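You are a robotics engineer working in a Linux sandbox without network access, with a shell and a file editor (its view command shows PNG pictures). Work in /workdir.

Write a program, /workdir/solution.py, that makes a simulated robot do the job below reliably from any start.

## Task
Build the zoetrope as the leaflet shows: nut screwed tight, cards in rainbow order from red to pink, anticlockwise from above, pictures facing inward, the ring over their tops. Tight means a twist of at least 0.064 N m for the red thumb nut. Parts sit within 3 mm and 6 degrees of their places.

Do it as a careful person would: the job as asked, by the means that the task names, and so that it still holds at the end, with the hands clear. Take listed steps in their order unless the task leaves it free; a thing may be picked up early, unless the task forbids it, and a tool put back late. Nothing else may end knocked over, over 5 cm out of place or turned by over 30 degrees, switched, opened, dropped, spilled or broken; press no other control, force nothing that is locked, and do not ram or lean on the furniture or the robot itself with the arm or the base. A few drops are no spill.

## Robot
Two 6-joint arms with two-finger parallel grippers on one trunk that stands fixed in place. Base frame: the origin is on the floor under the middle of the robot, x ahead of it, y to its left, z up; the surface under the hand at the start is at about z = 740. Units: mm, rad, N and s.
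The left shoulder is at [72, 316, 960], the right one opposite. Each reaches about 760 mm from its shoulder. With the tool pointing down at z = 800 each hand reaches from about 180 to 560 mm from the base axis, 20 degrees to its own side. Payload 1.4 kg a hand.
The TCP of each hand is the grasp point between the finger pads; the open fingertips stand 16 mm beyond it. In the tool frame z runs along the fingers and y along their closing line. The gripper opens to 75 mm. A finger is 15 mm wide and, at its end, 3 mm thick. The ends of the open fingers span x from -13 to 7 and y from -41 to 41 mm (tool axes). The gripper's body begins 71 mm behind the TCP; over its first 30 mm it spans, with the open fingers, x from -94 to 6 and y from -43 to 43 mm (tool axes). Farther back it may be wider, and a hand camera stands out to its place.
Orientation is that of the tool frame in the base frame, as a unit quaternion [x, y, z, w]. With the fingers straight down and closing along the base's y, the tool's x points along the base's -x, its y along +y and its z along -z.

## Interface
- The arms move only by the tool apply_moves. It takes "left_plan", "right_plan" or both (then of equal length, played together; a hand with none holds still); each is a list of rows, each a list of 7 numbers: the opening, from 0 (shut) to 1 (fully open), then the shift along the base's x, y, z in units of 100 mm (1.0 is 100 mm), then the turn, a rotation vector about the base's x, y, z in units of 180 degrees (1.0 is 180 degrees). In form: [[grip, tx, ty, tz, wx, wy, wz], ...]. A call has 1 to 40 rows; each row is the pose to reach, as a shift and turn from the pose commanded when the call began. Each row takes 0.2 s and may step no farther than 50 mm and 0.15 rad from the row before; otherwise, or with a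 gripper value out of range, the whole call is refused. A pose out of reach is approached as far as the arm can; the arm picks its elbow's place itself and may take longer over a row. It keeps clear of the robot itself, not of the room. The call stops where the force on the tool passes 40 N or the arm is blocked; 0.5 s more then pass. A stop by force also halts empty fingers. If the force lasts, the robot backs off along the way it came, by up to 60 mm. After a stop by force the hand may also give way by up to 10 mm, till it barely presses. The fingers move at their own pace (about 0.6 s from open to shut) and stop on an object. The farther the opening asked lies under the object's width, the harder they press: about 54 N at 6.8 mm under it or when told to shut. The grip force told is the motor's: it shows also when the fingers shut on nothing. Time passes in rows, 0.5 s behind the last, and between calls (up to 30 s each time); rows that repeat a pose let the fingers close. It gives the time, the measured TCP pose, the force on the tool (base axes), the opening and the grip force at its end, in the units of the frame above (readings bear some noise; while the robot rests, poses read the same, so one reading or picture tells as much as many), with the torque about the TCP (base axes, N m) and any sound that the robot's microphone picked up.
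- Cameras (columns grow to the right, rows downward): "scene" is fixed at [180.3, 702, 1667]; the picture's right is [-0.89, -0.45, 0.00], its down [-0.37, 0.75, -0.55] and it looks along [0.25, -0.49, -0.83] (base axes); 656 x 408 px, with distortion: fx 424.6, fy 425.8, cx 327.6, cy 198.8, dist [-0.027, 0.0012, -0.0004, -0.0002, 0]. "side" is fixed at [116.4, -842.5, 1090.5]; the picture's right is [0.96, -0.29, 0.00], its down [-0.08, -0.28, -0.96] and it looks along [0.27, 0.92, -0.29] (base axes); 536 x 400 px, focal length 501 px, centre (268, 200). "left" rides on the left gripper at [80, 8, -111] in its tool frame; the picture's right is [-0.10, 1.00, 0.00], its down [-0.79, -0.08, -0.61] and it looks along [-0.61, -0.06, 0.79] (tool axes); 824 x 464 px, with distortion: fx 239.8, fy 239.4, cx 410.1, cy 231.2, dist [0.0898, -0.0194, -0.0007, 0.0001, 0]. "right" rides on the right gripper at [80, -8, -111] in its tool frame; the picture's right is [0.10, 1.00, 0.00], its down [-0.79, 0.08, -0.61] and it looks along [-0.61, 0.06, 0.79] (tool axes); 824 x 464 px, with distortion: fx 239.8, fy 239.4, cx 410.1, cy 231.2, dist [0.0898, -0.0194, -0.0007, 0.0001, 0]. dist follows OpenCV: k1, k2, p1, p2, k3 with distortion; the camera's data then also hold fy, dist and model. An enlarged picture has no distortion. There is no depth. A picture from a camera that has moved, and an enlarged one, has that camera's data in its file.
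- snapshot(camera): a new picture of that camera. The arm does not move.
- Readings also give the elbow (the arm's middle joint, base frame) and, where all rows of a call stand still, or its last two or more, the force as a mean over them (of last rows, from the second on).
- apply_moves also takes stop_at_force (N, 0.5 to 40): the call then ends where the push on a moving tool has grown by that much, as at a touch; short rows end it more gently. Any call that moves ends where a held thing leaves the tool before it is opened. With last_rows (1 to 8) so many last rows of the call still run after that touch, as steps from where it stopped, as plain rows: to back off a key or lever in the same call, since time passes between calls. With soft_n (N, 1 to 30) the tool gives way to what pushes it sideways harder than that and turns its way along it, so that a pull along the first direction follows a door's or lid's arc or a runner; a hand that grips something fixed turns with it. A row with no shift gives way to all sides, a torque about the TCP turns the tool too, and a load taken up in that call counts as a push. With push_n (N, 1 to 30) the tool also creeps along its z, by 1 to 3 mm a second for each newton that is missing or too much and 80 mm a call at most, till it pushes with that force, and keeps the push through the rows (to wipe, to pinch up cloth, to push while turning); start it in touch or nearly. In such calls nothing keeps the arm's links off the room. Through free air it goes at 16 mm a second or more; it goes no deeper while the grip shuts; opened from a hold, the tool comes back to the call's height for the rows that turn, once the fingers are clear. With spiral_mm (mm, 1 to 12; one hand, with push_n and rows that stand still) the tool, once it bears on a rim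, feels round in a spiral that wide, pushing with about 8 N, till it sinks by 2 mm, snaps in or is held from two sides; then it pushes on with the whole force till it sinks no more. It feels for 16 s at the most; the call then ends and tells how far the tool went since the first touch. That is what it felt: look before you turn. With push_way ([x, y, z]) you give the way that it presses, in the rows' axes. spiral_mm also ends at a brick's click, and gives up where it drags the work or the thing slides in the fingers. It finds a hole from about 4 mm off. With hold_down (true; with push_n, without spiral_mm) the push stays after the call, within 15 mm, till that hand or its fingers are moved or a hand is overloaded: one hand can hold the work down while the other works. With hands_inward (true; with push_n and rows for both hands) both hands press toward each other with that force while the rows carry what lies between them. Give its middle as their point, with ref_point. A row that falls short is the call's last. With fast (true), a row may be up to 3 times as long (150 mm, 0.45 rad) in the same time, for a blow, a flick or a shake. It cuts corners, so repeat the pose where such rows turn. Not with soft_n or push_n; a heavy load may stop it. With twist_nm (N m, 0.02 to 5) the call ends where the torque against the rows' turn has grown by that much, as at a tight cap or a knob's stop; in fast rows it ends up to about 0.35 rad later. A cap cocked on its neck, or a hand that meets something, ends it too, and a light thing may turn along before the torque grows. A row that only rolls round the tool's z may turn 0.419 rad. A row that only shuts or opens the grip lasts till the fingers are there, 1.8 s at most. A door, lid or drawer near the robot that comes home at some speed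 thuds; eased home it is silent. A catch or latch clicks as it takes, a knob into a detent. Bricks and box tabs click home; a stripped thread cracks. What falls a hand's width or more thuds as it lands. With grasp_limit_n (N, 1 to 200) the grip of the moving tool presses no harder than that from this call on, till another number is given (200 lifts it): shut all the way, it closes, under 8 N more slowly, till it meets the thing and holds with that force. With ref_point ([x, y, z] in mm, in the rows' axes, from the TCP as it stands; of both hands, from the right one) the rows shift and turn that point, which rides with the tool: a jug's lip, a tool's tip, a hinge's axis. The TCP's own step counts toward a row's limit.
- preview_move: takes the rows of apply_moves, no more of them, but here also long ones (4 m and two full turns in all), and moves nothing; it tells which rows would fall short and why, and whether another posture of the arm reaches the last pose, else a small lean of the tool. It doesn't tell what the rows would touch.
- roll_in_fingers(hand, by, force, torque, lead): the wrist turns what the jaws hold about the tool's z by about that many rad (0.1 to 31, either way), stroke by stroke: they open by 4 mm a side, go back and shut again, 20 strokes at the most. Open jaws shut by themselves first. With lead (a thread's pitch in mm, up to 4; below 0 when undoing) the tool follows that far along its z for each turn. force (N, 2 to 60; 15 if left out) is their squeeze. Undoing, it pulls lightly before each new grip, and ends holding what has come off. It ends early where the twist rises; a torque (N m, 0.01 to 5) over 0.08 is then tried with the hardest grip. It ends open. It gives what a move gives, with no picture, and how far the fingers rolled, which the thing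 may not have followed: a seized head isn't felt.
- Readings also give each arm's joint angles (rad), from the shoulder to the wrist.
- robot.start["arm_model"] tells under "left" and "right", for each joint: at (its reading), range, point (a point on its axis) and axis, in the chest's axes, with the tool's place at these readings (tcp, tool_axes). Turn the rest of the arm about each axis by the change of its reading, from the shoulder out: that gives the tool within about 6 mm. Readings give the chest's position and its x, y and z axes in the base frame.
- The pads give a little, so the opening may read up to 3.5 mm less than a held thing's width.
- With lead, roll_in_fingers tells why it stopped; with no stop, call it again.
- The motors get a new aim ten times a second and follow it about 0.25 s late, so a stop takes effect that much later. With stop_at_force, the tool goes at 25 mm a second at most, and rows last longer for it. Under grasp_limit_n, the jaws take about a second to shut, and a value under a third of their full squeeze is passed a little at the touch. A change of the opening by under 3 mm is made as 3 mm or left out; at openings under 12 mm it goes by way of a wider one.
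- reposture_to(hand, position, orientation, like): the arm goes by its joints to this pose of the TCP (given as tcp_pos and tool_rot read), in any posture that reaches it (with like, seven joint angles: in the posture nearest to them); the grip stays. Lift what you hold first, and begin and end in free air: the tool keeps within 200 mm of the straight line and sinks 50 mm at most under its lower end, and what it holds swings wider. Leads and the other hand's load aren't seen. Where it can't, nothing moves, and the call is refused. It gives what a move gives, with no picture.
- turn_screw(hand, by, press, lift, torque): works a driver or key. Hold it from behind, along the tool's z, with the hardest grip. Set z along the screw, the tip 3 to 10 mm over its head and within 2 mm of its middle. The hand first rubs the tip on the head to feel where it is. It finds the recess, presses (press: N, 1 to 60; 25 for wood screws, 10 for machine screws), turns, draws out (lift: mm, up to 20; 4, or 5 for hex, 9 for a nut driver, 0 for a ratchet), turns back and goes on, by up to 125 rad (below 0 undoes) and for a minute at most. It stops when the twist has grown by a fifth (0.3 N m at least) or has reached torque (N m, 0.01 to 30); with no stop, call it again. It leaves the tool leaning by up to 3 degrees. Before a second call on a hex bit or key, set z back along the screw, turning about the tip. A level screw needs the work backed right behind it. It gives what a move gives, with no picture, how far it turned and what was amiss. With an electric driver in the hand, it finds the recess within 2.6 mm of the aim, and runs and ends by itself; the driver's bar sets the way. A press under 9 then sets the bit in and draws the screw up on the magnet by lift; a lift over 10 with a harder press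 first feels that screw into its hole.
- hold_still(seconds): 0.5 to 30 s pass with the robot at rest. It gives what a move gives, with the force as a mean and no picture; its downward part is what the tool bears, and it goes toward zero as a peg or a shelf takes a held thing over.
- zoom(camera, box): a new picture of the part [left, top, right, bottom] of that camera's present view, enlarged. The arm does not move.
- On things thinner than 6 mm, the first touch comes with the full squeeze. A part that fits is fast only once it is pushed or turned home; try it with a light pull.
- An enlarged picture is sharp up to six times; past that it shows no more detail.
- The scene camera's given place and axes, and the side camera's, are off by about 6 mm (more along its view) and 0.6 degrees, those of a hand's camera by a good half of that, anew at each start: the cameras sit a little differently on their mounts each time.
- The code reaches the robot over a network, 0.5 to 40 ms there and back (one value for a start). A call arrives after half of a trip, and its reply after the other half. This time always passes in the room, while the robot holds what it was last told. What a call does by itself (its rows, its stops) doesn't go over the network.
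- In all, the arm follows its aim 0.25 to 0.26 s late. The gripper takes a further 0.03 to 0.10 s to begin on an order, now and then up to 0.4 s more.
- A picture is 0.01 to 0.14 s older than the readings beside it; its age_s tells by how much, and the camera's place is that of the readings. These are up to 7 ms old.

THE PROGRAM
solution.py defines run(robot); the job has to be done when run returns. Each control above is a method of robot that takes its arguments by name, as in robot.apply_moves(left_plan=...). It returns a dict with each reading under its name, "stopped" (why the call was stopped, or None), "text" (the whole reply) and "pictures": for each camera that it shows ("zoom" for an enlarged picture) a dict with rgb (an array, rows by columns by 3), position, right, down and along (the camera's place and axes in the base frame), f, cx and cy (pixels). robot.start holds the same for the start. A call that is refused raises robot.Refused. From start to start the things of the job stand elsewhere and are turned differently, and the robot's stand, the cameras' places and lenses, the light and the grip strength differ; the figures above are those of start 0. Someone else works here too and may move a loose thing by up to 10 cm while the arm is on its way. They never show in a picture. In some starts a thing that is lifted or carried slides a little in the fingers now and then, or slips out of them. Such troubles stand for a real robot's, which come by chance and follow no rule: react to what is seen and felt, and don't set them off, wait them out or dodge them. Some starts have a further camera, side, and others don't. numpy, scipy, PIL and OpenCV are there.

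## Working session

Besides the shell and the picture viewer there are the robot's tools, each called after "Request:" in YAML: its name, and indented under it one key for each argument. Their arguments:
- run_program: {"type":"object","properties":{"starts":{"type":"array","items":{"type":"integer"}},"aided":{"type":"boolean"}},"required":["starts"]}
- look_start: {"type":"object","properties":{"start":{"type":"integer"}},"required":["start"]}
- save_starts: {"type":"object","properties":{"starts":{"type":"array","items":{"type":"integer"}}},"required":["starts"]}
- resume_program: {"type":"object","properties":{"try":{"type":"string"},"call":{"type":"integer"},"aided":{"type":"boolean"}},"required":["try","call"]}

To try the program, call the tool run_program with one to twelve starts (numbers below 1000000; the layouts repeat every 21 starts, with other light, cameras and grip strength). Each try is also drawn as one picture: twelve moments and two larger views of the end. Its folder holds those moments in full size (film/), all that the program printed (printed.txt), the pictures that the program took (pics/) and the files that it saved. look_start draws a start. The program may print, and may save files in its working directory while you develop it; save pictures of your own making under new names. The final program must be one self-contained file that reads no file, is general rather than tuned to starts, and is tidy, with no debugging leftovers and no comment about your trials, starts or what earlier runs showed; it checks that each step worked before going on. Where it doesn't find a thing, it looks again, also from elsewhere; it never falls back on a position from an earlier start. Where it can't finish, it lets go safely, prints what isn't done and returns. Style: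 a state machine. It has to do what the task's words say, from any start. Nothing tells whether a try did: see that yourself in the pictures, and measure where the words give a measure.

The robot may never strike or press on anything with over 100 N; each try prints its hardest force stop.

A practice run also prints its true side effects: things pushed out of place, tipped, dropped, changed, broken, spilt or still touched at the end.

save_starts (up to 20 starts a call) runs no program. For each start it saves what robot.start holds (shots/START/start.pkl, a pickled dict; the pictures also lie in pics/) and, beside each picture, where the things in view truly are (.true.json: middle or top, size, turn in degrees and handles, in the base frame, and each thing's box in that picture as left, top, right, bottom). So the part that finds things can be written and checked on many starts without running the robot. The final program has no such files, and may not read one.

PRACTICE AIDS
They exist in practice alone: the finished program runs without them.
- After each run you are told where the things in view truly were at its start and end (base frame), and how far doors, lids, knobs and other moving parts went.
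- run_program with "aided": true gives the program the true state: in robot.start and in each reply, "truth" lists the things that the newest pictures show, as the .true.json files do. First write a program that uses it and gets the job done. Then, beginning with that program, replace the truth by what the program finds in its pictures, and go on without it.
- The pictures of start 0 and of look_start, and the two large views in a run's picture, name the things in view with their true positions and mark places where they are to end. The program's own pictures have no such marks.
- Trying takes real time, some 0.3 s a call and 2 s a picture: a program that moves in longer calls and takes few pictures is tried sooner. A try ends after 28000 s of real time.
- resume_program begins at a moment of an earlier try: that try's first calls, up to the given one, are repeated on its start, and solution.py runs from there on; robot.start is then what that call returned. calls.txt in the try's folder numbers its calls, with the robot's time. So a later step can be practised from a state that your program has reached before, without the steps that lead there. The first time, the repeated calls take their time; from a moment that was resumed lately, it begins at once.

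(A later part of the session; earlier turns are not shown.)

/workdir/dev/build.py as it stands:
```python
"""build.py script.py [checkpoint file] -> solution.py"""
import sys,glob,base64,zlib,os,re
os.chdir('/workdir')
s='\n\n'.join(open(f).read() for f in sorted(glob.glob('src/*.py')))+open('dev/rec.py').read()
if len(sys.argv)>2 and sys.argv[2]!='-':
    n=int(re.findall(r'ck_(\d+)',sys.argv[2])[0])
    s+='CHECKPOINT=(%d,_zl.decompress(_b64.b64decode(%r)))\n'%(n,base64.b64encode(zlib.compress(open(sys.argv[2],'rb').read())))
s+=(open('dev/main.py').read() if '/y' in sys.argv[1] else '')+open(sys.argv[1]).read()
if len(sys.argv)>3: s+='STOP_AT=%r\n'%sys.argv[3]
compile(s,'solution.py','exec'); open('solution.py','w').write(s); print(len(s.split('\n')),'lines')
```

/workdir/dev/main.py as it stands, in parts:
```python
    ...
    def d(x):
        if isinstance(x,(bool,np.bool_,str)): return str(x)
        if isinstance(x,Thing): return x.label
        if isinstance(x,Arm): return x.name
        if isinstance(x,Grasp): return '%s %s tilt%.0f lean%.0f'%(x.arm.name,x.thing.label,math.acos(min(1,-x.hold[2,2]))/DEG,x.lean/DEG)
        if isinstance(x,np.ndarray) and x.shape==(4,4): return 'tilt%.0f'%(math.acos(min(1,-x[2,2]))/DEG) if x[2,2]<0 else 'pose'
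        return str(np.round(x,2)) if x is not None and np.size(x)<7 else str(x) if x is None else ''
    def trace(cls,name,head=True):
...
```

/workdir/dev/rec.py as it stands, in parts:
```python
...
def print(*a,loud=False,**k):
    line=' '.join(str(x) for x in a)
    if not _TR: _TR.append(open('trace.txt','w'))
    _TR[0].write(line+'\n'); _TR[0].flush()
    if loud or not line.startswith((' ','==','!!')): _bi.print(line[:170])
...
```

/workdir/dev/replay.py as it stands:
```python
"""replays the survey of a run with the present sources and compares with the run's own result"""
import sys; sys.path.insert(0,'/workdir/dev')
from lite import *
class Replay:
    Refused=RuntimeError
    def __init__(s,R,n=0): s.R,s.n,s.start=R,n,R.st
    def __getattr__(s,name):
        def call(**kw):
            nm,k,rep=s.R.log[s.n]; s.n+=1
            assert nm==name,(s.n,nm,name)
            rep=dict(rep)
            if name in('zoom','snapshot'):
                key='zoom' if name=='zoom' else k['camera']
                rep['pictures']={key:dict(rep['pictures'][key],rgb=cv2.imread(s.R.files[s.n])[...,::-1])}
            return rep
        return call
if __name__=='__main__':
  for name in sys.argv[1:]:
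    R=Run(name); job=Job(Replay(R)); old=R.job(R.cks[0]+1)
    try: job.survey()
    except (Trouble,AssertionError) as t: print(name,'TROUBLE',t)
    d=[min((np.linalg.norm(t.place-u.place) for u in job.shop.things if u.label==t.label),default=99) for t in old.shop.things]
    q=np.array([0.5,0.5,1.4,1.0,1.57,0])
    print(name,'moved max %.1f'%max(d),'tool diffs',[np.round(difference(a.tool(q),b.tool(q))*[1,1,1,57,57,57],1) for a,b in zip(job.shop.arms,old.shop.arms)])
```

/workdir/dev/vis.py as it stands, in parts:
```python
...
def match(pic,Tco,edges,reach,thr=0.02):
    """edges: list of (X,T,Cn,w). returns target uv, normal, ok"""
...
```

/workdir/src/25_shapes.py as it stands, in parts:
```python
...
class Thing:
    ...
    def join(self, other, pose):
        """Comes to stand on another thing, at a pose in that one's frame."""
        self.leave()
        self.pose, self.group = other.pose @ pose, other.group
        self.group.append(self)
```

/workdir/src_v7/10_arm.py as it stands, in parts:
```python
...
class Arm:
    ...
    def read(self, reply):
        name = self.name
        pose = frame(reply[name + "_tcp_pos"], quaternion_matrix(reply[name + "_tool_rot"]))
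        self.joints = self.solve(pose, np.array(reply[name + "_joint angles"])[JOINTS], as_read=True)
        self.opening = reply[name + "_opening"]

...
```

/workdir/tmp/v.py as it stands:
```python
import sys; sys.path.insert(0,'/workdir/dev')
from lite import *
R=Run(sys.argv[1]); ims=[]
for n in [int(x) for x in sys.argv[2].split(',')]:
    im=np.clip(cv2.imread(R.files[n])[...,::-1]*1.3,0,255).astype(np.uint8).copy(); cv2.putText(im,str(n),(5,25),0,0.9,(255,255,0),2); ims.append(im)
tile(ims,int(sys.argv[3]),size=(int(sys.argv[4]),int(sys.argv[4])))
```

```bash
cd /workdir && ls runs/046_start33 | grep -v ck_; ls runs/046_start33/film | head -30; cat > dev/audit.py <<'E'
import re,glob,sys,collections,numpy as np
np.set_printoptions(precision=2,suppress=True,linewidth=200)
D=collections.defaultdict(list)
for f in sorted(sum((glob.glob('/workdir/runs/%s_*/trace.txt'%a) for a in sys.argv[1:]),[])):
    run=f.split('/')[-2][1:].replace('start','')
    L=open(f).read().split('\n')
    for i,l in enumerate(L):
        if 'TROUBLE' in l and 'start_nut' in L[i+1]: break
        m=re.match(r'\s+\[(\d+)\] fit (\w+) (\w+) step \[(.*?)\] \[(.*?)\] share ([\d.]+)',l)
        if m:
            k=m[2]+' '+('card' if m[3] in 'red orange yellow green teal blue purple pink'.split() else m[3])
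            D[k].append((float(m[6]),run+':'+m[1],np.array(m[4].split(),float)))
        m=re.match(r'\s+\[(\d+)\] (let_down|nut_height|touch_down|ring_miss|aim_card) -> (.*?) lag \[(.*)\]',l)
        if m: D['*'+m[2]].append((m[3],run+':'+m[1],np.array(m[4].split(),float),L[i+1]))
for k in sorted(D):
    if k[0]!='*':
        v=sorted(D[k],key=lambda x:x[0]); z=np.array([x[2] for x in v if x[0]>0.5])
        print(k,len(v),' '.join('%.2f(%s)'%x[:2] for x in v[:9]),'| step z',z[:,2].min(),z[:,2].max())
print('let_down',[(x[0],x[1],x[2][2]) for x in D['*let_down'] if x[0]!='True' or x[2][2]>2])
print('aim',[(x[0],x[1],x[2][2]) for x in D['*aim_card'] if x[0]!='True' or x[2][2]>1.2])
for x in D['*ring_miss']: print(x[1],x[0],x[2][2],'<<' if 'take_in' in x[3] else '')
E
python3 dev/audit.py 042 045 046
```

```text
calls.pkl
calls.txt
film
film.png
pics
printed.txt
solution.py
trace.txt
00_0s.png
01_39s.png
02_75s.png
03_115s.png
04_168s.png
05_215s.png
06_303s.png
07_381s.png
08_534s.png
09_752s.png
10_841s.png
11_967s.png
calibrate_fingers finger 30 0.67(45_74:26) 0.72(42_29:4) 0.72(45_30:4) 0.76(45_34:4) 0.78(42_59:4) 0.78(46_33:24) 0.79(46_33:4) 0.82(42_53:5) 0.85(42_59:24) | step z -4.47 6.92
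height_on_spindle collar 31 0.00(46_33:153) 0.88(46_36:199) 0.88(46_40:123) 0.90(45_39:223) 0.95(45_30:126) 1.00(42_29:103) 1.00(42_29:178) 1.00(42_44:99) 1.00(42_44:196) | step z -1.49 1.76
height_on_spindle nut 143 0.77(46_40:262) 0.78(42_53:255) 0.80(42_44:294) 0.80(42_59:297) 0.80(45_30:308) 0.80(45_31:427) 0.80(45_34:271) 0.80(46_35:277) 0.80(46_35:340) | step z -2.11 0.81
height_on_spindle turntable 15 0.90(42_29:133) 0.90(42_59:173) 0.93(45_30:159) 0.93(46_36:171) 0.95(45_34:146) 0.95(46_33:130) 0.95(46_37:166) 0.98(46_35:165) 1.00(42_44:150) | step z -1.22 1.94
look collar 63 0.00(42_44:155) 0.00(42_44:159) 0.00(45_30:56) 0.00(46_35:84) 0.00(46_35:88) 0.00(46_36:47) 0.00(46_36:51) 0.00(46_40:56) 0.96(42_29:151) | step z -2.15 3.49
look nut 173 0.59(42_59:796) 0.61(42_44:649) 0.61(42_59:810) 0.61(45_34:569) 0.61(45_34:594) 0.61(45_39:713) 0.61(46_33:704) 0.62(42_29:739) 0.62(42_44:644) | step z -1.26 2.65
look rack 142 0.71(45_30:389) 0.72(46_46:625) 0.76(46_46:630) 0.78(45_30:325) 0.78(45_30:446) 0.79(45_30:338) 0.79(45_74:375) 0.80(46_33:346) 0.81(45_31:726) | step z -2.49 1.58
look ring 21 0.94(45_30:746) 0.95(42_29:708) 0.95(46_40:646) 0.96(42_59:725) 0.96(46_33:649) 0.98(45_39:704) 0.98(46_35:661) 0.99(42_44:633) 0.99(45_31:795) | step z -4.49 1.64
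look stand 129 0.87(46_40:122) 0.88(45_30:65) 0.88(45_30:81) 0.88(46_40:99) 0.89(45_30:125) 0.89(46_40:94) 0.89(46_40:109) 0.89(46_40:114) 0.90(45_30:114) | step z -2.16 4.24
look turntable 1097 0.29(46_36:225) 0.29(46_36:227) 0.30(45_31:348) 0.33(46_35:268) 0.37(46_40:225) 0.38(46_37:230) 0.38(46_37:232) 0.45(45_30:738) 0.46(46_33:632) | step z -2.73 9.48
look_at_load card 515 0.15(42_53:553) 0.59(46_40:444) 0.64(42_53:476) 0.65(45_30:679) 0.67(45_31:748) 0.68(46_33:476) 0.71(42_53:431) 0.71(45_30:685) 0.71(45_34:480) | step z -7.39 9.8
look_at_load collar 173 0.81(45_31:155) 0.88(45_31:73) 0.88(45_31:104) 0.88(45_31:108) 0.88(45_31:113) 0.88(45_31:125) 0.88(45_31:130) 0.88(45_31:133) 0.88(45_31:137) | step z -2.14 1.22
look_at_load nut 121 0.82(45_30:230) 0.82(45_31:325) 0.84(45_31:290) 0.85(45_74:268) 0.85(45_74:273) 0.85(45_74:278) 0.85(46_35:255) 0.85(46_40:219) 0.87(42_29:209) | step z -2.36 3.89
look_at_load ring 91 0.76(45_30:768) 0.77(46_33:663) 0.77(46_33:668) 0.77(46_33:673) 0.79(45_30:763) 0.79(46_33:678) 0.81(45_30:753) 0.82(45_74:730) 0.82(45_74:745) | step z -0.14 1.46
look_at_load stand 30 0.92(45_39:70) 0.93(45_30:73) 0.95(42_59:56) 0.95(45_30:77) 0.95(46_46:50) 0.96(42_29:55) 0.97(42_59:52) 0.97(46_46:54) 0.98(42_44:54) | step z -6.21 0.16
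look_at_load turntable 84 0.47(46_46:100) 0.55(42_59:138) 0.56(42_29:116) 0.57(46_33:108) 0.58(46_46:106) 0.60(42_53:109) 0.60(45_31:201) 0.62(45_34:129) 0.62(46_37:145) | step z -2.34 2.33
peek stand 45 0.68(42_44:137) 0.71(45_30:146) 0.75(45_31:205) 0.76(46_37:158) 0.78(45_31:210) 0.80(45_34:138) 0.81(46_37:149) 0.83(46_40:144) 0.85(42_29:125) | step z -0.26 0.11
ring_miss nut 56 0.42(42_59:761) 0.58(45_31:843) 0.67(42_29:700) 0.67(46_33:705) 0.70(42_59:827) 0.73(42_59:815) 0.73(42_59:823) 0.73(45_30:778) 0.73(45_31:839) | step z -0.0 -0.0
ring_miss ring 57 0.09(45_31:790) 0.78(46_33:693) 0.79(46_33:697) 0.79(46_33:701) 0.81(45_30:778) 0.83(45_74:759) 0.84(45_30:786) 0.84(46_33:705) 0.85(45_30:782) | step z -4.51 1.2
standing_card card 238 0.59(45_30:732) 0.65(42_53:329) 0.67(45_74:376) 0.69(45_74:525) 0.71(42_29:324) 0.71(42_53:332) 0.73(42_44:335) 0.73(42_44:440) 0.73(46_33:423) | step z -2.86 6.02
let_down [('True', '42_53:177', np.float64(2.46)), ('True', '42_59:214', np.float64(2.07)), ('False', '45_31:97', np.float64(5.95)), ('False', '45_31:123', np.float64(4.99)), ('False', '45_31:135', np.float64(5.23)), ('True', '46_33:217', np.float64(2.24))]
aim [('True', '45_34:301', np.float64(1.37)), ('True', '45_39:643', np.float64(1.51)), ('True', '46_33:536', np.float64(1.29)), ('True', '46_46:612', np.float64(1.4))]
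42_29:692 [-1.5  -1.57 -2.84] 3.39 
42_29:696 [ 0.02  0.97 -3.75] 3.16 
42_29:700 [-0.42  0.38 -3.78] 2.88 
42_29:704 [-1.15  1.44 -2.11] 1.51 <<
42_29:751 [-4.99  0.63 -5.14] 2.9 
42_29:755 [ 0.58 -0.19 -4.98] 3.04 
42_29:759 [ 0.89  0.14 -3.24] -1.77 <<
42_44:675 [-3.21 -1.11 -5.1 ] 3.2 
42_44:679 [ 0.31  0.17 -4.1 ] 3.63 
42_44:683 [ 0.09  1.27 -3.75] 0.53 <<
42_59:761 [1.97 0.27 9.93] 2.74 
42_59:807 [-0.68 -1.39 -2.69] 2.99 
42_59:811 [-0.8  -0.8  -3.32] 3.35 
42_59:815 [ 0.89  1.14 -1.88] 3.6 
42_59:819 [-0.9  -0.27 -2.2 ] 3.35 
42_59:823 [-1.14 -0.25 -2.59] 3.57 
42_59:827 [ 0.07  0.54 -3.27] 3.39 
42_59:831 [ 0.36  0.95 -1.75] 0.38 <<
45_30:778 [-1.57 -0.76 -2.25] 2.97 
45_30:782 [-0.46  0.03 -2.47] 2.91 
45_30:786 [-0.76  0.43 -2.  ] 1.12 <<
45_31:790 None 1.24 <<
45_31:839 [-2.73 -2.05 -2.93] 3.1 
45_31:843 [-0.26 -0.45 -3.01] 3.16 
45_31:847 [-0.73  0.28 -1.67] -1.03 <<
45_34:583 [ 0.32 -2.75 -3.34] 3.51 
45_34:587 [ 0.67 -2.42 -3.35] 3.6 
45_34:591 [ 1.31 -0.53 -3.4 ] 3.28 
45_34:595 [-0.56 -0.44 -3.7 ] 3.48 
45_34:599 [ 0.95 -0.11 -1.66] -0.7 <<
45_39:745 [7.27 7.31 3.66] 3.46 
45_39:771 [ 0.   -2.52 -2.31] 3.0 
45_39:775 [ 1.67 -0.11 -2.38] 3.1 
45_39:779 [ 0.95  0.06 -2.29] 3.13 
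45_39:783 [-0.21  0.33 -1.59] 3.07 
45_39:787 [ 0.71  0.45 -0.67] -1.52 <<
45_74:759 [-1.7   2.46 -2.92] 2.8 
45_74:763 [ 1.04 -0.01 -3.99] 3.41 
45_74:767 [ 0.14  0.18 -3.26] 3.51 
45_74:771 [ 0.66 -0.99 -2.72] 0.1 <<
46_33:693 [-3.34 -4.47 -4.07] 2.9 
46_33:697 [ 0.82  0.79 -4.15] 3.07 
46_33:701 [ 0.    0.12 -4.04] 3.31 
46_33:705 [ 0.36  1.22 -3.34] -2.3 <<
46_35:702 [-1.81 -2.7  -4.4 ] 2.76 
46_35:706 [ 1.35  0.95 -3.01] 3.08 
46_35:710 [-0.41 -0.16 -4.29] 2.95 
46_35:714 [ 0.36  1.3  -2.67] -1.81 <<
46_40:638 [-0.54  0.17 -3.98] 2.39 
46_40:642 [-2.07  3.84 -3.72] -0.42 <<
46_40:686 [-3.88  0.92 -4.97] 2.88 
46_40:690 [ 0.16 -0.34 -4.78] 2.59 
46_40:694 [ 1.66  0.53 -2.29] -3.39 <<
46_46:669 [-1.45  1.56 -3.65] 2.73 
46_46:673 [-1.62  0.41 -3.48] 2.78 
46_46:677 [ 0.27 -0.13 -2.34] 2.93 
46_46:681 [ 0.25  0.82 -2.02] -0.06 <<
```

```bash
cd /workdir && awk '/next: mount_collar/{f=1} f{print; n++} n>62{exit}' runs/045_start31/trace.txt | cut -c1-150; python3 tmp/v.py 045_start31 91,92,94,95,117,118,130,133 4 480
```

```text
== checkpoint 60 t=107 next: mount_collar (cpu 1)
 [60 t=107] pick(right collar tilt30 lean0)
   [65] fit look collar step [-1.68 -2.16  0.24] [-0.08  0.09  0.  ] share 1.00 at [587.6  -32.51 740.24]
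   [73] fit look_at_load collar step [ 1.86 -0.14  0.75] [-0.13  0.6  -0.  ] share 0.88 at [589.22 -32.3  764.74]
 [74 t=134] hover(0.86, 120.0, [0 0])
   [75] fit look_at_load collar step [-0.98 -0.07  0.53] [ 0.24  0.42 -0.  ] share 1.00 at [370.26  58.07 868.29]
   [76] fit look stand step [-1.7  -2.36 -1.88] [ 0.18 -0.12  0.  ] share 1.00 at [369.34  57.18 738.12]
   [80] fit look_at_load collar step [-1.42  0.02  0.73] [0.25 0.84 0.  ] share 0.94 at [367.25  55.66 858.21]
   [81] fit look stand step [-0.    0.35 -1.24] [ 0.26 -0.15  0.  ] share 0.98 at [369.56  57.46 738.76]
   [85] fit look_at_load collar step [ 0.01 -0.07 -0.03] [-0.26  0.14 -0.  ] share 1.00 at [368.95  56.84 859.62]
   [86] fit look stand step [ 0.67 -0.09 -1.6 ] [ 0.25 -0.15 -0.  ] share 1.00 at [370.03  56.98 738.4 ]
   [90] fit look_at_load collar step [-0.08 -0.01  0.12] [-0.09 -0.43  0.  ] share 1.00 at [369.1   56.61 858.58]
   [91] fit look stand step [ 1.07  0.26 -1.71] [ 0.22 -0.15 -0.  ] share 1.00 at [371.03  56.53 738.29]
   [95] fit look_at_load collar step [ 0.13 -0.13 -0.14] [-0.52  0.41 -0.  ] share 1.00 at [370.88  56.02 858.66]
   [96] fit look stand step [ 0.39  0.35 -1.81] [ 0.23 -0.12 -0.  ] share 1.00 at [371.55  56.57 738.19]
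  [96] hover -> None lag [-0.52  0.28  0.36]
  [97] let_down -> False lag [2.23 3.16 5.95]
 [98 t=146] hover(0.86, 120.0, [0 0])
   [99] fit look_at_load collar step [-0.31  0.11  0.12] [0.42 2.5  0.  ] share 1.00 at [370.04  54.62 861.95]
   [100] fit look stand step [ 0.11 -0.53 -0.96] [ 0.26 -0.11 -0.  ] share 1.00 at [371.32  56.08 739.04]
   [104] fit look_at_load collar step [ 0.87 -0.05 -0.44] [-0.13 -0.1   0.  ] share 0.88 at [371.48  55.66 859.88]
   [105] fit look stand step [-0.15  0.33 -0.86] [ 0.25 -0.06 -0.  ] share 1.00 at [371.4   56.44 739.14]
   [108] fit look_at_load collar step [-1.24  0.07  0.6 ] [0.32 0.41 0.  ] share 0.88 at [370.45  54.91 860.26]
   [109] fit look stand step [ 0.33 -0.18 -1.78] [ 0.24 -0.08  0.  ] share 1.00 at [371.55  56.1  738.22]
   [113] fit look_at_load collar step [ 0.18  0.21 -0.11] [0.92 0.09 0.  ] share 0.88 at [371.91  55.2  858.41]
   [114] fit look stand step [-0.56 -0.04 -1.12] [ 0.24 -0.03 -0.  ] share 1.00 at [371.09  56.41 738.88]
   [118] fit look_at_load collar step [-0.04  0.14  0.07] [ 0.56 -0.4  -0.  ] share 0.94 at [370.14  54.91 858.65]
   [119] fit look stand step [-0.76 -0.04 -1.51] [ 0.25 -0.1  -0.  ] share 1.00 at [370.46  56.84 738.49]
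  [122] hover -> None lag [ 0.29 -0.27 -1.44]
  [123] let_down -> False lag [1.02 2.68 4.99]
 [124 t=160] hover(0.86, 120.0, [1.2 0. ])
   [125] fit look_at_load collar step [ 0.33  0.01 -0.14] [ 0.01 -0.05 -0.  ] share 0.88 at [370.46  56.2  861.94]
   [126] fit look stand step [ 0.37 -0.17 -1.2 ] [ 0.23 -0.13 -0.  ] share 1.00 at [370.65  56.48 738.8 ]
   [130] fit look_at_load collar step [ 0.35 -0.04 -0.17] [-0.17 -0.22  0.  ] share 0.88 at [372.42  56.72 859.81]
   [131] fit look stand step [ 0.67  0.01 -1.8 ] [ 0.17 -0.15 -0.  ] share 1.00 at [371.19  56.08 738.2 ]
   [133] fit look_at_load collar step [-0.58  0.05  0.27] [ 0.32  0.28 -0.  ] share 0.88 at [371.35  55.2  858.48]
   [134] fit look stand step [ 0.33 -0.01 -1.28] [ 0.25 -0.11 -0.  ] share 1.00 at [371.44  55.87 738.72]
  [134] hover -> None lag [-0.28  0.25 -1.56]
  [135] let_down -> False lag [1.36 3.75 5.23]
 [136 t=165] hover(0.86, 120.0, [-1.2  0. ])
   [137] fit look_at_load collar step [ 0.25  0.02 -0.1 ] [ 0.01 -0.08  0.  ] share 0.88 at [371.29  56.45 861.46]
   [138] fit look stand step [-0.7   0.68 -1.  ] [ 0.21 -0.12 -0.  ] share 1.00 at [371.3   56.84 739.  ]
   [142] fit look_at_load collar step [-0.34  0.03  0.15] [ 0.08  0.25 -0.  ] share 0.88 at [369.34  55.26 859.82]
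   [143] fit look stand step [ 0.06 -0.51 -1.59] [ 0.2  -0.14 -0.  ] share 1.00 at [371.04  56.4  738.41]
   [145] fit look_at_load collar step [ 0.09  0.07 -0.  ] [ 0.39 -0.44  0.  ] share 0.88 at [369.3   55.83 858.29]
   [146] fit look stand step [-0.63  0.03 -1.24] [ 0.21 -0.12 -0.  ] share 1.00 at [370.56  56.81 738.76]
   [150] fit look_at_load collar step [-0.3  -0.15  0.08] [-0.62  0.61  0.  ] share 0.88 at [368.74  55.93 859.75]
   [151] fit look stand step [-0.85 -0.34 -1.67] [ 0.24 -0.15 -0.  ] share 1.00 at [369.68  57.06 738.33]
   [155] fit look_at_load collar step [ 0.13  0.1  -0.04] [ 0.34 -0.21 -0.  ] share 0.81 at [367.79  56.56 858.4 ]
   [156] fit look stand step [ 0.6   0.29 -1.31] [ 0.21 -0.13 -0.  ] share 1.00 at [370.33  56.93 738.69]
  [159] hover -> None lag [-0.43  0.76 -0.16]
  [164] let_down -> True lag [-0.39 -2.   -0.55]
== checkpoint 166 t=185 next: check_part (cpu 2)
   [167] fit look stand step [-1.01 -1.5  -0.34] [ 0.91 -0.32 -0.  ] share 0.92 at [368.61  56.35 739.66]
   [168] fit height_on_spindle collar step [-0.55  0.25 -0.14] [-0.01 -0.01  0.  ] share 1.00 at [367.5   56.24 779.52]
  [168] take_in -> True lag [-0.1   2.68 -0.85]
== checkpoint 168 t=185 next: mount_turntable (cpu 0)
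 [168 t=185] bring(nut)
 [168 t=185] pick(right nut tilt20 lean0)
   [172] fit look nut step [-2.74 -1.98  0.46] [-0.02  0.08  0.  ] share 0.84 at [461.64  -9.69 740.46]
   [178] fit look_at_load nut step [ 0.08 -0.23 -0.08] [-0.33  0.23 -0.  ] share 1.00 at [463.31 -10.07 764.7 ]
 [178 t=200] put(right, [495.  55. 740.])
   [182] fit look_at_load nut step [-0.01 -0.01  0.  ] [-0.01 -0.02 -0.  ] share 1.00 at [494.09  54.18 759.75]Traceback (most recent call last):
  File "/workdir/tmp/v.py", line 5, in <module>
    im=np.clip(cv2.imread(R.files[n])[...,::-1]*1.3,0,255).astype(np.uint8).copy(); cv2.putText(im,str(n),(5,25),0,0.9,(255,255,0),2); ims.append(im)
                          ~~~~~~~^^^
KeyError: 92
```

```bash
cd /workdir && python3 dev/build.py dev/main.py
```

```text
2835 lines
```

Request:
run_program:
  starts: [57,58,22,24,26,28]

```text
start 57: the program ran to its end; ended at 902 s after 718 calls; force stops 0; side effects: none; picture: runs/047_start57/film.png
truly, at the start (base frame, mm): spindle stand middle [507.0, 196.0, 797.0], turned -151.0 degrees; brass collar middle [640.0, 282.0, 746.0], turned -98.0 degrees; brass collar middle [418.0, 60.0, 746.0], turned 67.0 degrees; slotted turntable middle [631.0, -108.0, 760.0], turned 16.0 degrees; red picture card middle [435.0, 407.0, 788.0], turned 88.0 degrees; orange picture card middle [526.0, 426.0, 788.0], turned 80.0 degrees; yellow picture card middle [439.0, 539.0, 788.0], turned 88.0 degrees; green picture card middle [550.0, 556.0, 788.0], turned 80.0 degrees; teal picture card middle [514.0, 362.0, 788.0], turned 80.0 degrees; blue picture card middle [441.0, 605.0, 788.0], turned 88.0 degrees; purple picture card middle [538.0, 491.0, 788.0], turned 80.0 degrees;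 pink picture card middle [437.0, 473.0, 788.0], turned 88.0 degrees; black rim ring middle [402.0, -157.0, 748.0], turned -84.0 degrees; red thumb nut middle [412.0, 319.0, 747.0], turned -14.0 degrees; card rack middle [440.0, 506.0, 749.0], turned -92.0 degrees
truly, at the end (base frame, mm): spindle stand middle [358.0, 83.0, 797.0], turned -175.0 degrees; brass collar middle [359.0, 84.0, 838.0], turned -170.0 degrees; brass collar middle [359.0, 84.0, 786.0], turned 42.0 degrees; slotted turntable middle [359.0, 84.0, 812.0], turned 9.0 degrees; red picture card middle [425.0, 95.0, 838.0], turned 99.0 degrees; orange picture card middle [398.0, 139.0, 838.0], turned 144.0 degrees; yellow picture card middle [347.0, 151.0, 838.0], turned -171.0 degrees; green picture card middle [304.0, 124.0, 838.0], turned -126.0 degrees; teal picture card middle [292.0, 73.0, 838.0], turned -80.0 degrees; blue picture card middle [319.0, 29.0, 838.0], turned -36.0 degrees; purple picture card middle [370.0, 17.0, 838.0], turned 9.0 degrees; pink picture card middle [414.0, 44.0, 838.0], turned 54.0 degrees; black rim ring middle [360.0, 85.0, 877.0], turned -116.0 degrees; red thumb nut middle [358.0, 83.0, 852.0], turned 26.0 degrees; card rack middle [439.0, 506.0, 749.0], turned -92.0 degrees; card rack middle [532.0, 459.0, 749.0], turned -100.0 degrees
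start_nut: the nut is not where it was
The zoetrope is built.

start 58: the program ran to its end; ended at 855 s after 666 calls; force stops 0; side effects: none; picture: runs/047_start58/film.png
truly, at the start (base frame, mm): spindle stand middle [506.0, 155.0, 797.0], turned -86.0 degrees; brass collar middle [382.0, 84.0, 746.0], turned -60.0 degrees; brass collar middle [542.0, 53.0, 746.0], turned -35.0 degrees; slotted turntable middle [582.0, -124.0, 760.0], turned -91.0 degrees; red picture card middle [379.0, 201.0, 788.0], turned 91.0 degrees; orange picture card middle [534.0, 376.0, 788.0], turned 87.0 degrees; yellow picture card middle [376.0, 332.0, 788.0], turned 91.0 degrees; green picture card middle [540.0, 507.0, 788.0], turned 87.0 degrees; teal picture card middle [531.0, 310.0, 788.0], turned 87.0 degrees; blue picture card middle [375.0, 398.0, 788.0], turned 91.0 degrees; purple picture card middle [537.0, 442.0, 788.0], turned 87.0 degrees; pink picture card middle [378.0, 267.0, 788.0], turned 91.0 degrees; black rim ring middle [400.0, -284.0, 748.0], turned -94.0 degrees; red thumb nut middle [508.0, -6.0, 747.0], turned 162.0 degrees; card rack middle [378.0, 300.0, 749.0], turned -89.0 degrees; card rack middle [537.0, 408.0, 749.0], turned -93.0 degrees
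truly, at the end (base frame, mm): spindle stand middle [364.0, 20.0, 797.0], turned -136.0 degrees; brass collar middle [364.0, 20.0, 786.0], turned -35.0 degrees; brass collar middle [364.0, 20.0, 838.0], turned -102.0 degrees; slotted turntable middle [364.0, 20.0, 812.0], turned -137.0 degrees; red picture card middle [314.0, -26.0, 838.0], turned -47.0 degrees; orange picture card middle [361.0, -47.0, 838.0], turned -2.0 degrees; yellow picture card middle [410.0, -29.0, 838.0], turned 43.0 degrees; green picture card middle [432.0, 18.0, 838.0], turned 88.0 degrees; teal picture card middle [413.0, 66.0, 838.0], turned 133.0 degrees; blue picture card middle [366.0, 87.0, 838.0], turned 178.0 degrees; purple picture card middle [318.0, 69.0, 838.0], turned -137.0 degrees; pink picture card middle [296.0, 23.0, 838.0], turned -92.0 degrees; black rim ring middle [363.0, 22.0, 877.0], turned -69.0 degrees; red thumb nut middle [364.0, 20.0, 852.0], turned 109.0 degrees; card rack middle [378.0, 300.0, 749.0], turned -89.0 degrees; card rack middle [535.0, 408.0, 749.0], turned -92.0 degrees
The zoetrope is built.

start 22: the program ran to its end; ended at 923 s after 742 calls; force stops 0; side effects: none; picture: runs/047_start22/film.png
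truly, at the start (base frame, mm): spindle stand middle [552.0, 119.0, 797.0], turned 177.0 degrees; brass collar middle [624.0, -33.0, 746.0], turned -93.0 degrees; brass collar middle [414.0, 134.0, 746.0], turned -162.0 degrees; slotted turntable middle [481.0, -64.0, 760.0], turned -73.0 degrees; red picture card middle [347.0, 228.0, 788.0], turned 75.0 degrees; orange picture card middle [566.0, 310.0, 788.0], turned 119.0 degrees; yellow picture card middle [380.0, 356.0, 788.0], turned 75.0 degrees; green picture card middle [503.0, 426.0, 788.0], turned 119.0 degrees; teal picture card middle [598.0, 252.0, 788.0], turned 119.0 degrees; blue picture card middle [397.0, 420.0, 788.0], turned 75.0 degrees; purple picture card middle [535.0, 368.0, 788.0], turned 119.0 degrees; pink picture card middle [364.0, 292.0, 788.0], turned 75.0 degrees; black rim ring middle [420.0, -278.0, 748.0], turned -87.0 degrees; red thumb nut middle [335.0, 28.0, 747.0], turned -167.0 degrees; card rack middle [373.0, 324.0, 749.0], turned -105.0 degrees; card rack middle [552.0, 339.0, 749.0], turned -61.0 degrees
truly, at the end (base frame, mm): spindle stand middle [380.0, -10.0, 797.0], turned 122.0 degrees; brass collar middle [380.0, -10.0, 838.0], turned 44.0 degrees; brass collar middle [380.0, -10.0, 786.0], turned 149.0 degrees; slotted turntable middle [380.0, -10.0, 812.0], turned 57.0 degrees; red picture card middle [366.0, 56.0, 838.0], turned -168.0 degrees; orange picture card middle [323.0, 27.0, 838.0], turned -123.0 degrees; yellow picture card middle [313.0, -25.0, 838.0], turned -78.0 degrees; green picture card middle [343.0, -67.0, 838.0], turned -33.0 degrees; teal picture card middle [394.0, -76.0, 838.0], turned 12.0 degrees; blue picture card middle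 [436.0, -47.0, 838.0], turned 57.0 degrees; purple picture card middle [447.0, 4.0, 838.0], turned 102.0 degrees; pink picture card middle [417.0, 47.0, 838.0], turned 147.0 degrees; black rim ring middle [381.0, -10.0, 877.0], turned -69.0 degrees; red thumb nut middle [380.0, -10.0, 852.0], turned 134.0 degrees; card rack middle [373.0, 324.0, 749.0], turned -105.0 degrees; card rack middle [552.0, 339.0, 749.0], turned -61.0 degrees
The zoetrope is built.

start 24: the program ran to its end; ended at 1015 s after 727 calls; force stops 0; side effects: none; picture: runs/047_start24/film.png
truly, at the start (base frame, mm): spindle stand middle [525.0, 26.0, 797.0], turned 99.0 degrees; brass collar middle [683.0, 13.0, 746.0], turned -36.0 degrees; brass collar middle [658.0, 218.0, 746.0], turned -36.0 degrees; slotted turntable middle [470.0, -177.0, 760.0], turned -84.0 degrees; red picture card middle [336.0, 231.0, 788.0], turned 90.0 degrees; orange picture card middle [459.0, 272.0, 788.0], turned 90.0 degrees; yellow picture card middle [337.0, 363.0, 788.0], turned 90.0 degrees; green picture card middle [460.0, 404.0, 788.0], turned 90.0 degrees; teal picture card middle [458.0, 206.0, 788.0], turned 90.0 degrees; blue picture card middle [337.0, 429.0, 788.0], turned 90.0 degrees; purple picture card middle [459.0, 338.0, 788.0], turned 90.0 degrees; pink picture card middle [336.0, 297.0, 788.0], turned 90.0 degrees; black rim ring middle [516.0, -404.0, 748.0], turned -66.0 degrees; red thumb nut middle [560.0, 218.0, 747.0], turned -175.0 degrees; card rack middle [338.0, 330.0, 749.0], turned -90.0 degrees; card rack middle [460.0, 305.0, 749.0], turned -90.0 degrees
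truly, at the end (base frame, mm): spindle stand middle [354.0, 31.0, 797.0], turned 53.0 degrees; brass collar middle [354.0, 31.0, 786.0], turned -87.0 degrees; brass collar middle [354.0, 31.0, 838.0], turned -113.0 degrees; slotted turntable middle [354.0, 31.0, 812.0], turned -125.0 degrees; red picture card middle [315.0, -25.0, 838.0], turned -35.0 degrees; orange picture card middle [366.0, -36.0, 838.0], turned 10.0 degrees; yellow picture card middle [409.0, -7.0, 838.0], turned 55.0 degrees; green picture card middle [420.0, 42.0, 838.0], turned 100.0 degrees; teal picture card middle [393.0, 86.0, 838.0], turned 145.0 degrees; blue picture card middle [343.0, 97.0, 838.0], turned -170.0 degrees; purple picture card middle [298.0, 70.0, 838.0], turned -125.0 degrees; pink picture card middle [287.0, 19.0, 838.0], turned -80.0 degrees; black rim ring middle [355.0, 31.0, 877.0], turned 15.0 degrees; red thumb nut middle [354.0, 31.0, 852.0], turned 81.0 degrees; card rack middle [338.0, 330.0, 749.0], turned -90.0 degrees; card rack middle [460.0, 305.0, 749.0], turned -90.0 degrees
mount_turntable: the right arm was stopped: stopped in row 5 (right hand): the held thing left the tool; the commanded pose is now the measured one
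start_nut: the nut is not between the fingers
start_nut: the nut is not where it was
start_nut: the nut is not where it was
The zoetrope is built.

start 26: the program ran to its end; ended at 903 s after 736 calls; force stops 0; side effects: none; picture: runs/047_start26/film.png
truly, at the start (base frame, mm): spindle stand middle [450.0, 196.0, 797.0], turned 158.0 degrees; brass collar middle [350.0, -11.0, 746.0], turned 118.0 degrees; brass collar middle [667.0, 42.0, 746.0], turned 88.0 degrees; slotted turntable middle [565.0, -75.0, 760.0], turned -90.0 degrees; red picture card middle [396.0, 329.0, 788.0], turned 92.0 degrees; orange picture card middle [517.0, 407.0, 788.0], turned 85.0 degrees; yellow picture card middle [391.0, 461.0, 788.0], turned 92.0 degrees; green picture card middle [530.0, 538.0, 788.0], turned 85.0 degrees; teal picture card middle [511.0, 341.0, 788.0], turned 85.0 degrees; blue picture card middle [388.0, 527.0, 788.0], turned 92.0 degrees; purple picture card middle [524.0, 472.0, 788.0], turned 85.0 degrees; pink picture card middle [393.0, 395.0, 788.0], turned 92.0 degrees; black rim ring middle [433.0, -308.0, 748.0], turned -108.0 degrees; red thumb nut middle [366.0, -69.0, 747.0], turned -59.0 degrees; card rack middle [393.0, 428.0, 749.0], turned -88.0 degrees; card rack middle [522.0, 439.0, 749.0], turned -95.0 degrees
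truly, at the end (base frame, mm): spindle stand middle [368.0, 83.0, 797.0], turned 121.0 degrees; brass collar middle [368.0, 83.0, 838.0], turned 69.0 degrees; slotted turntable middle [368.0, 83.0, 812.0], turned -68.0 degrees; red picture card middle [430.0, 109.0, 838.0], turned 112.0 degrees; orange picture card middle [394.0, 146.0, 838.0], turned 157.0 degrees; yellow picture card middle [342.0, 146.0, 838.0], turned -158.0 degrees; green picture card middle [305.0, 110.0, 838.0], turned -113.0 degrees; teal picture card middle [304.0, 58.0, 838.0], turned -68.0 degrees; blue picture card middle [341.0, 21.0, 838.0], turned -23.0 degrees; purple picture card middle [392.0, 21.0, 838.0], turned 22.0 degrees; pink picture card middle [430.0, 57.0, 838.0], turned 67.0 degrees; black rim ring middle [369.0, 85.0, 877.0], turned -96.0 degrees; red thumb nut middle [368.0, 83.0, 852.0], turned -3.0 degrees; card rack middle [393.0, 428.0, 749.0], turned -88.0 degrees; card rack middle [520.0, 439.0, 749.0], turned -95.0 degrees; rinsing cup middle [575.0, -660.0, 765.0], turned -90.0 degrees
place_stand: the stand is not where it was
The zoetrope is built.

start 28: the program ran to its end; ended at 948 s after 722 calls; force stops 0; side effects: none; picture: runs/047_start28/film.png
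truly, at the start (base frame, mm): spindle stand middle [496.0, 147.0, 797.0], turned -180.0 degrees; brass collar middle [460.0, 301.0, 746.0], turned 131.0 degrees; brass collar middle [632.0, -70.0, 746.0], turned -106.0 degrees; slotted turntable middle [673.0, 116.0, 760.0], turned -173.0 degrees; red picture card middle [405.0, 385.0, 788.0], turned 85.0 degrees; orange picture card middle [580.0, 464.0, 788.0], turned 118.0 degrees; yellow picture card middle [418.0, 516.0, 788.0], turned 85.0 degrees; green picture card middle [519.0, 581.0, 788.0], turned 118.0 degrees; teal picture card middle [610.0, 405.0, 788.0], turned 118.0 degrees; blue picture card middle [424.0, 582.0, 788.0], turned 85.0 degrees; purple picture card middle [549.0, 522.0, 788.0], turned 118.0 degrees; pink picture card middle [412.0, 450.0, 788.0], turned 85.0 degrees; black rim ring middle [473.0, -270.0, 748.0], turned 90.0 degrees; red thumb nut middle [520.0, 38.0, 747.0], turned 53.0 degrees; card rack middle [416.0, 483.0, 749.0], turned -95.0 degrees; card rack middle [566.0, 494.0, 749.0], turned -62.0 degrees
truly, at the end (base frame, mm): spindle stand middle [410.0, 77.0, 797.0], turned 149.0 degrees; brass collar middle [410.0, 77.0, 786.0], turned 81.0 degrees; brass collar middle [410.0, 77.0, 838.0], turned 50.0 degrees; slotted turntable middle [410.0, 77.0, 812.0], turned -77.0 degrees; red picture card middle [344.0, 63.0, 838.0], turned -77.0 degrees; orange picture card middle [374.0, 20.0, 838.0], turned -32.0 degrees; yellow picture card middle [426.0, 12.0, 838.0], turned 13.0 degrees; green picture card middle [468.0, 41.0, 838.0], turned 58.0 degrees; teal picture card middle [477.0, 93.0, 838.0], turned 103.0 degrees; blue picture card middle [447.0, 135.0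, 838.0], turned 148.0 degrees; purple picture card middle [395.0, 144.0, 838.0], turned -167.0 degrees; pink picture card middle [353.0, 114.0, 838.0], turned -122.0 degrees; black rim ring middle [411.0, 78.0, 877.0], turned 73.0 degrees; red thumb nut middle [410.0, 77.0, 852.0], turned 31.0 degrees; card rack middle [416.0, 483.0, 749.0], turned -95.0 degrees; card rack middle [534.0, 482.0, 749.0], turned -78.0 degrees
place_stand: the stand is not where it was
The zoetrope is built.
```

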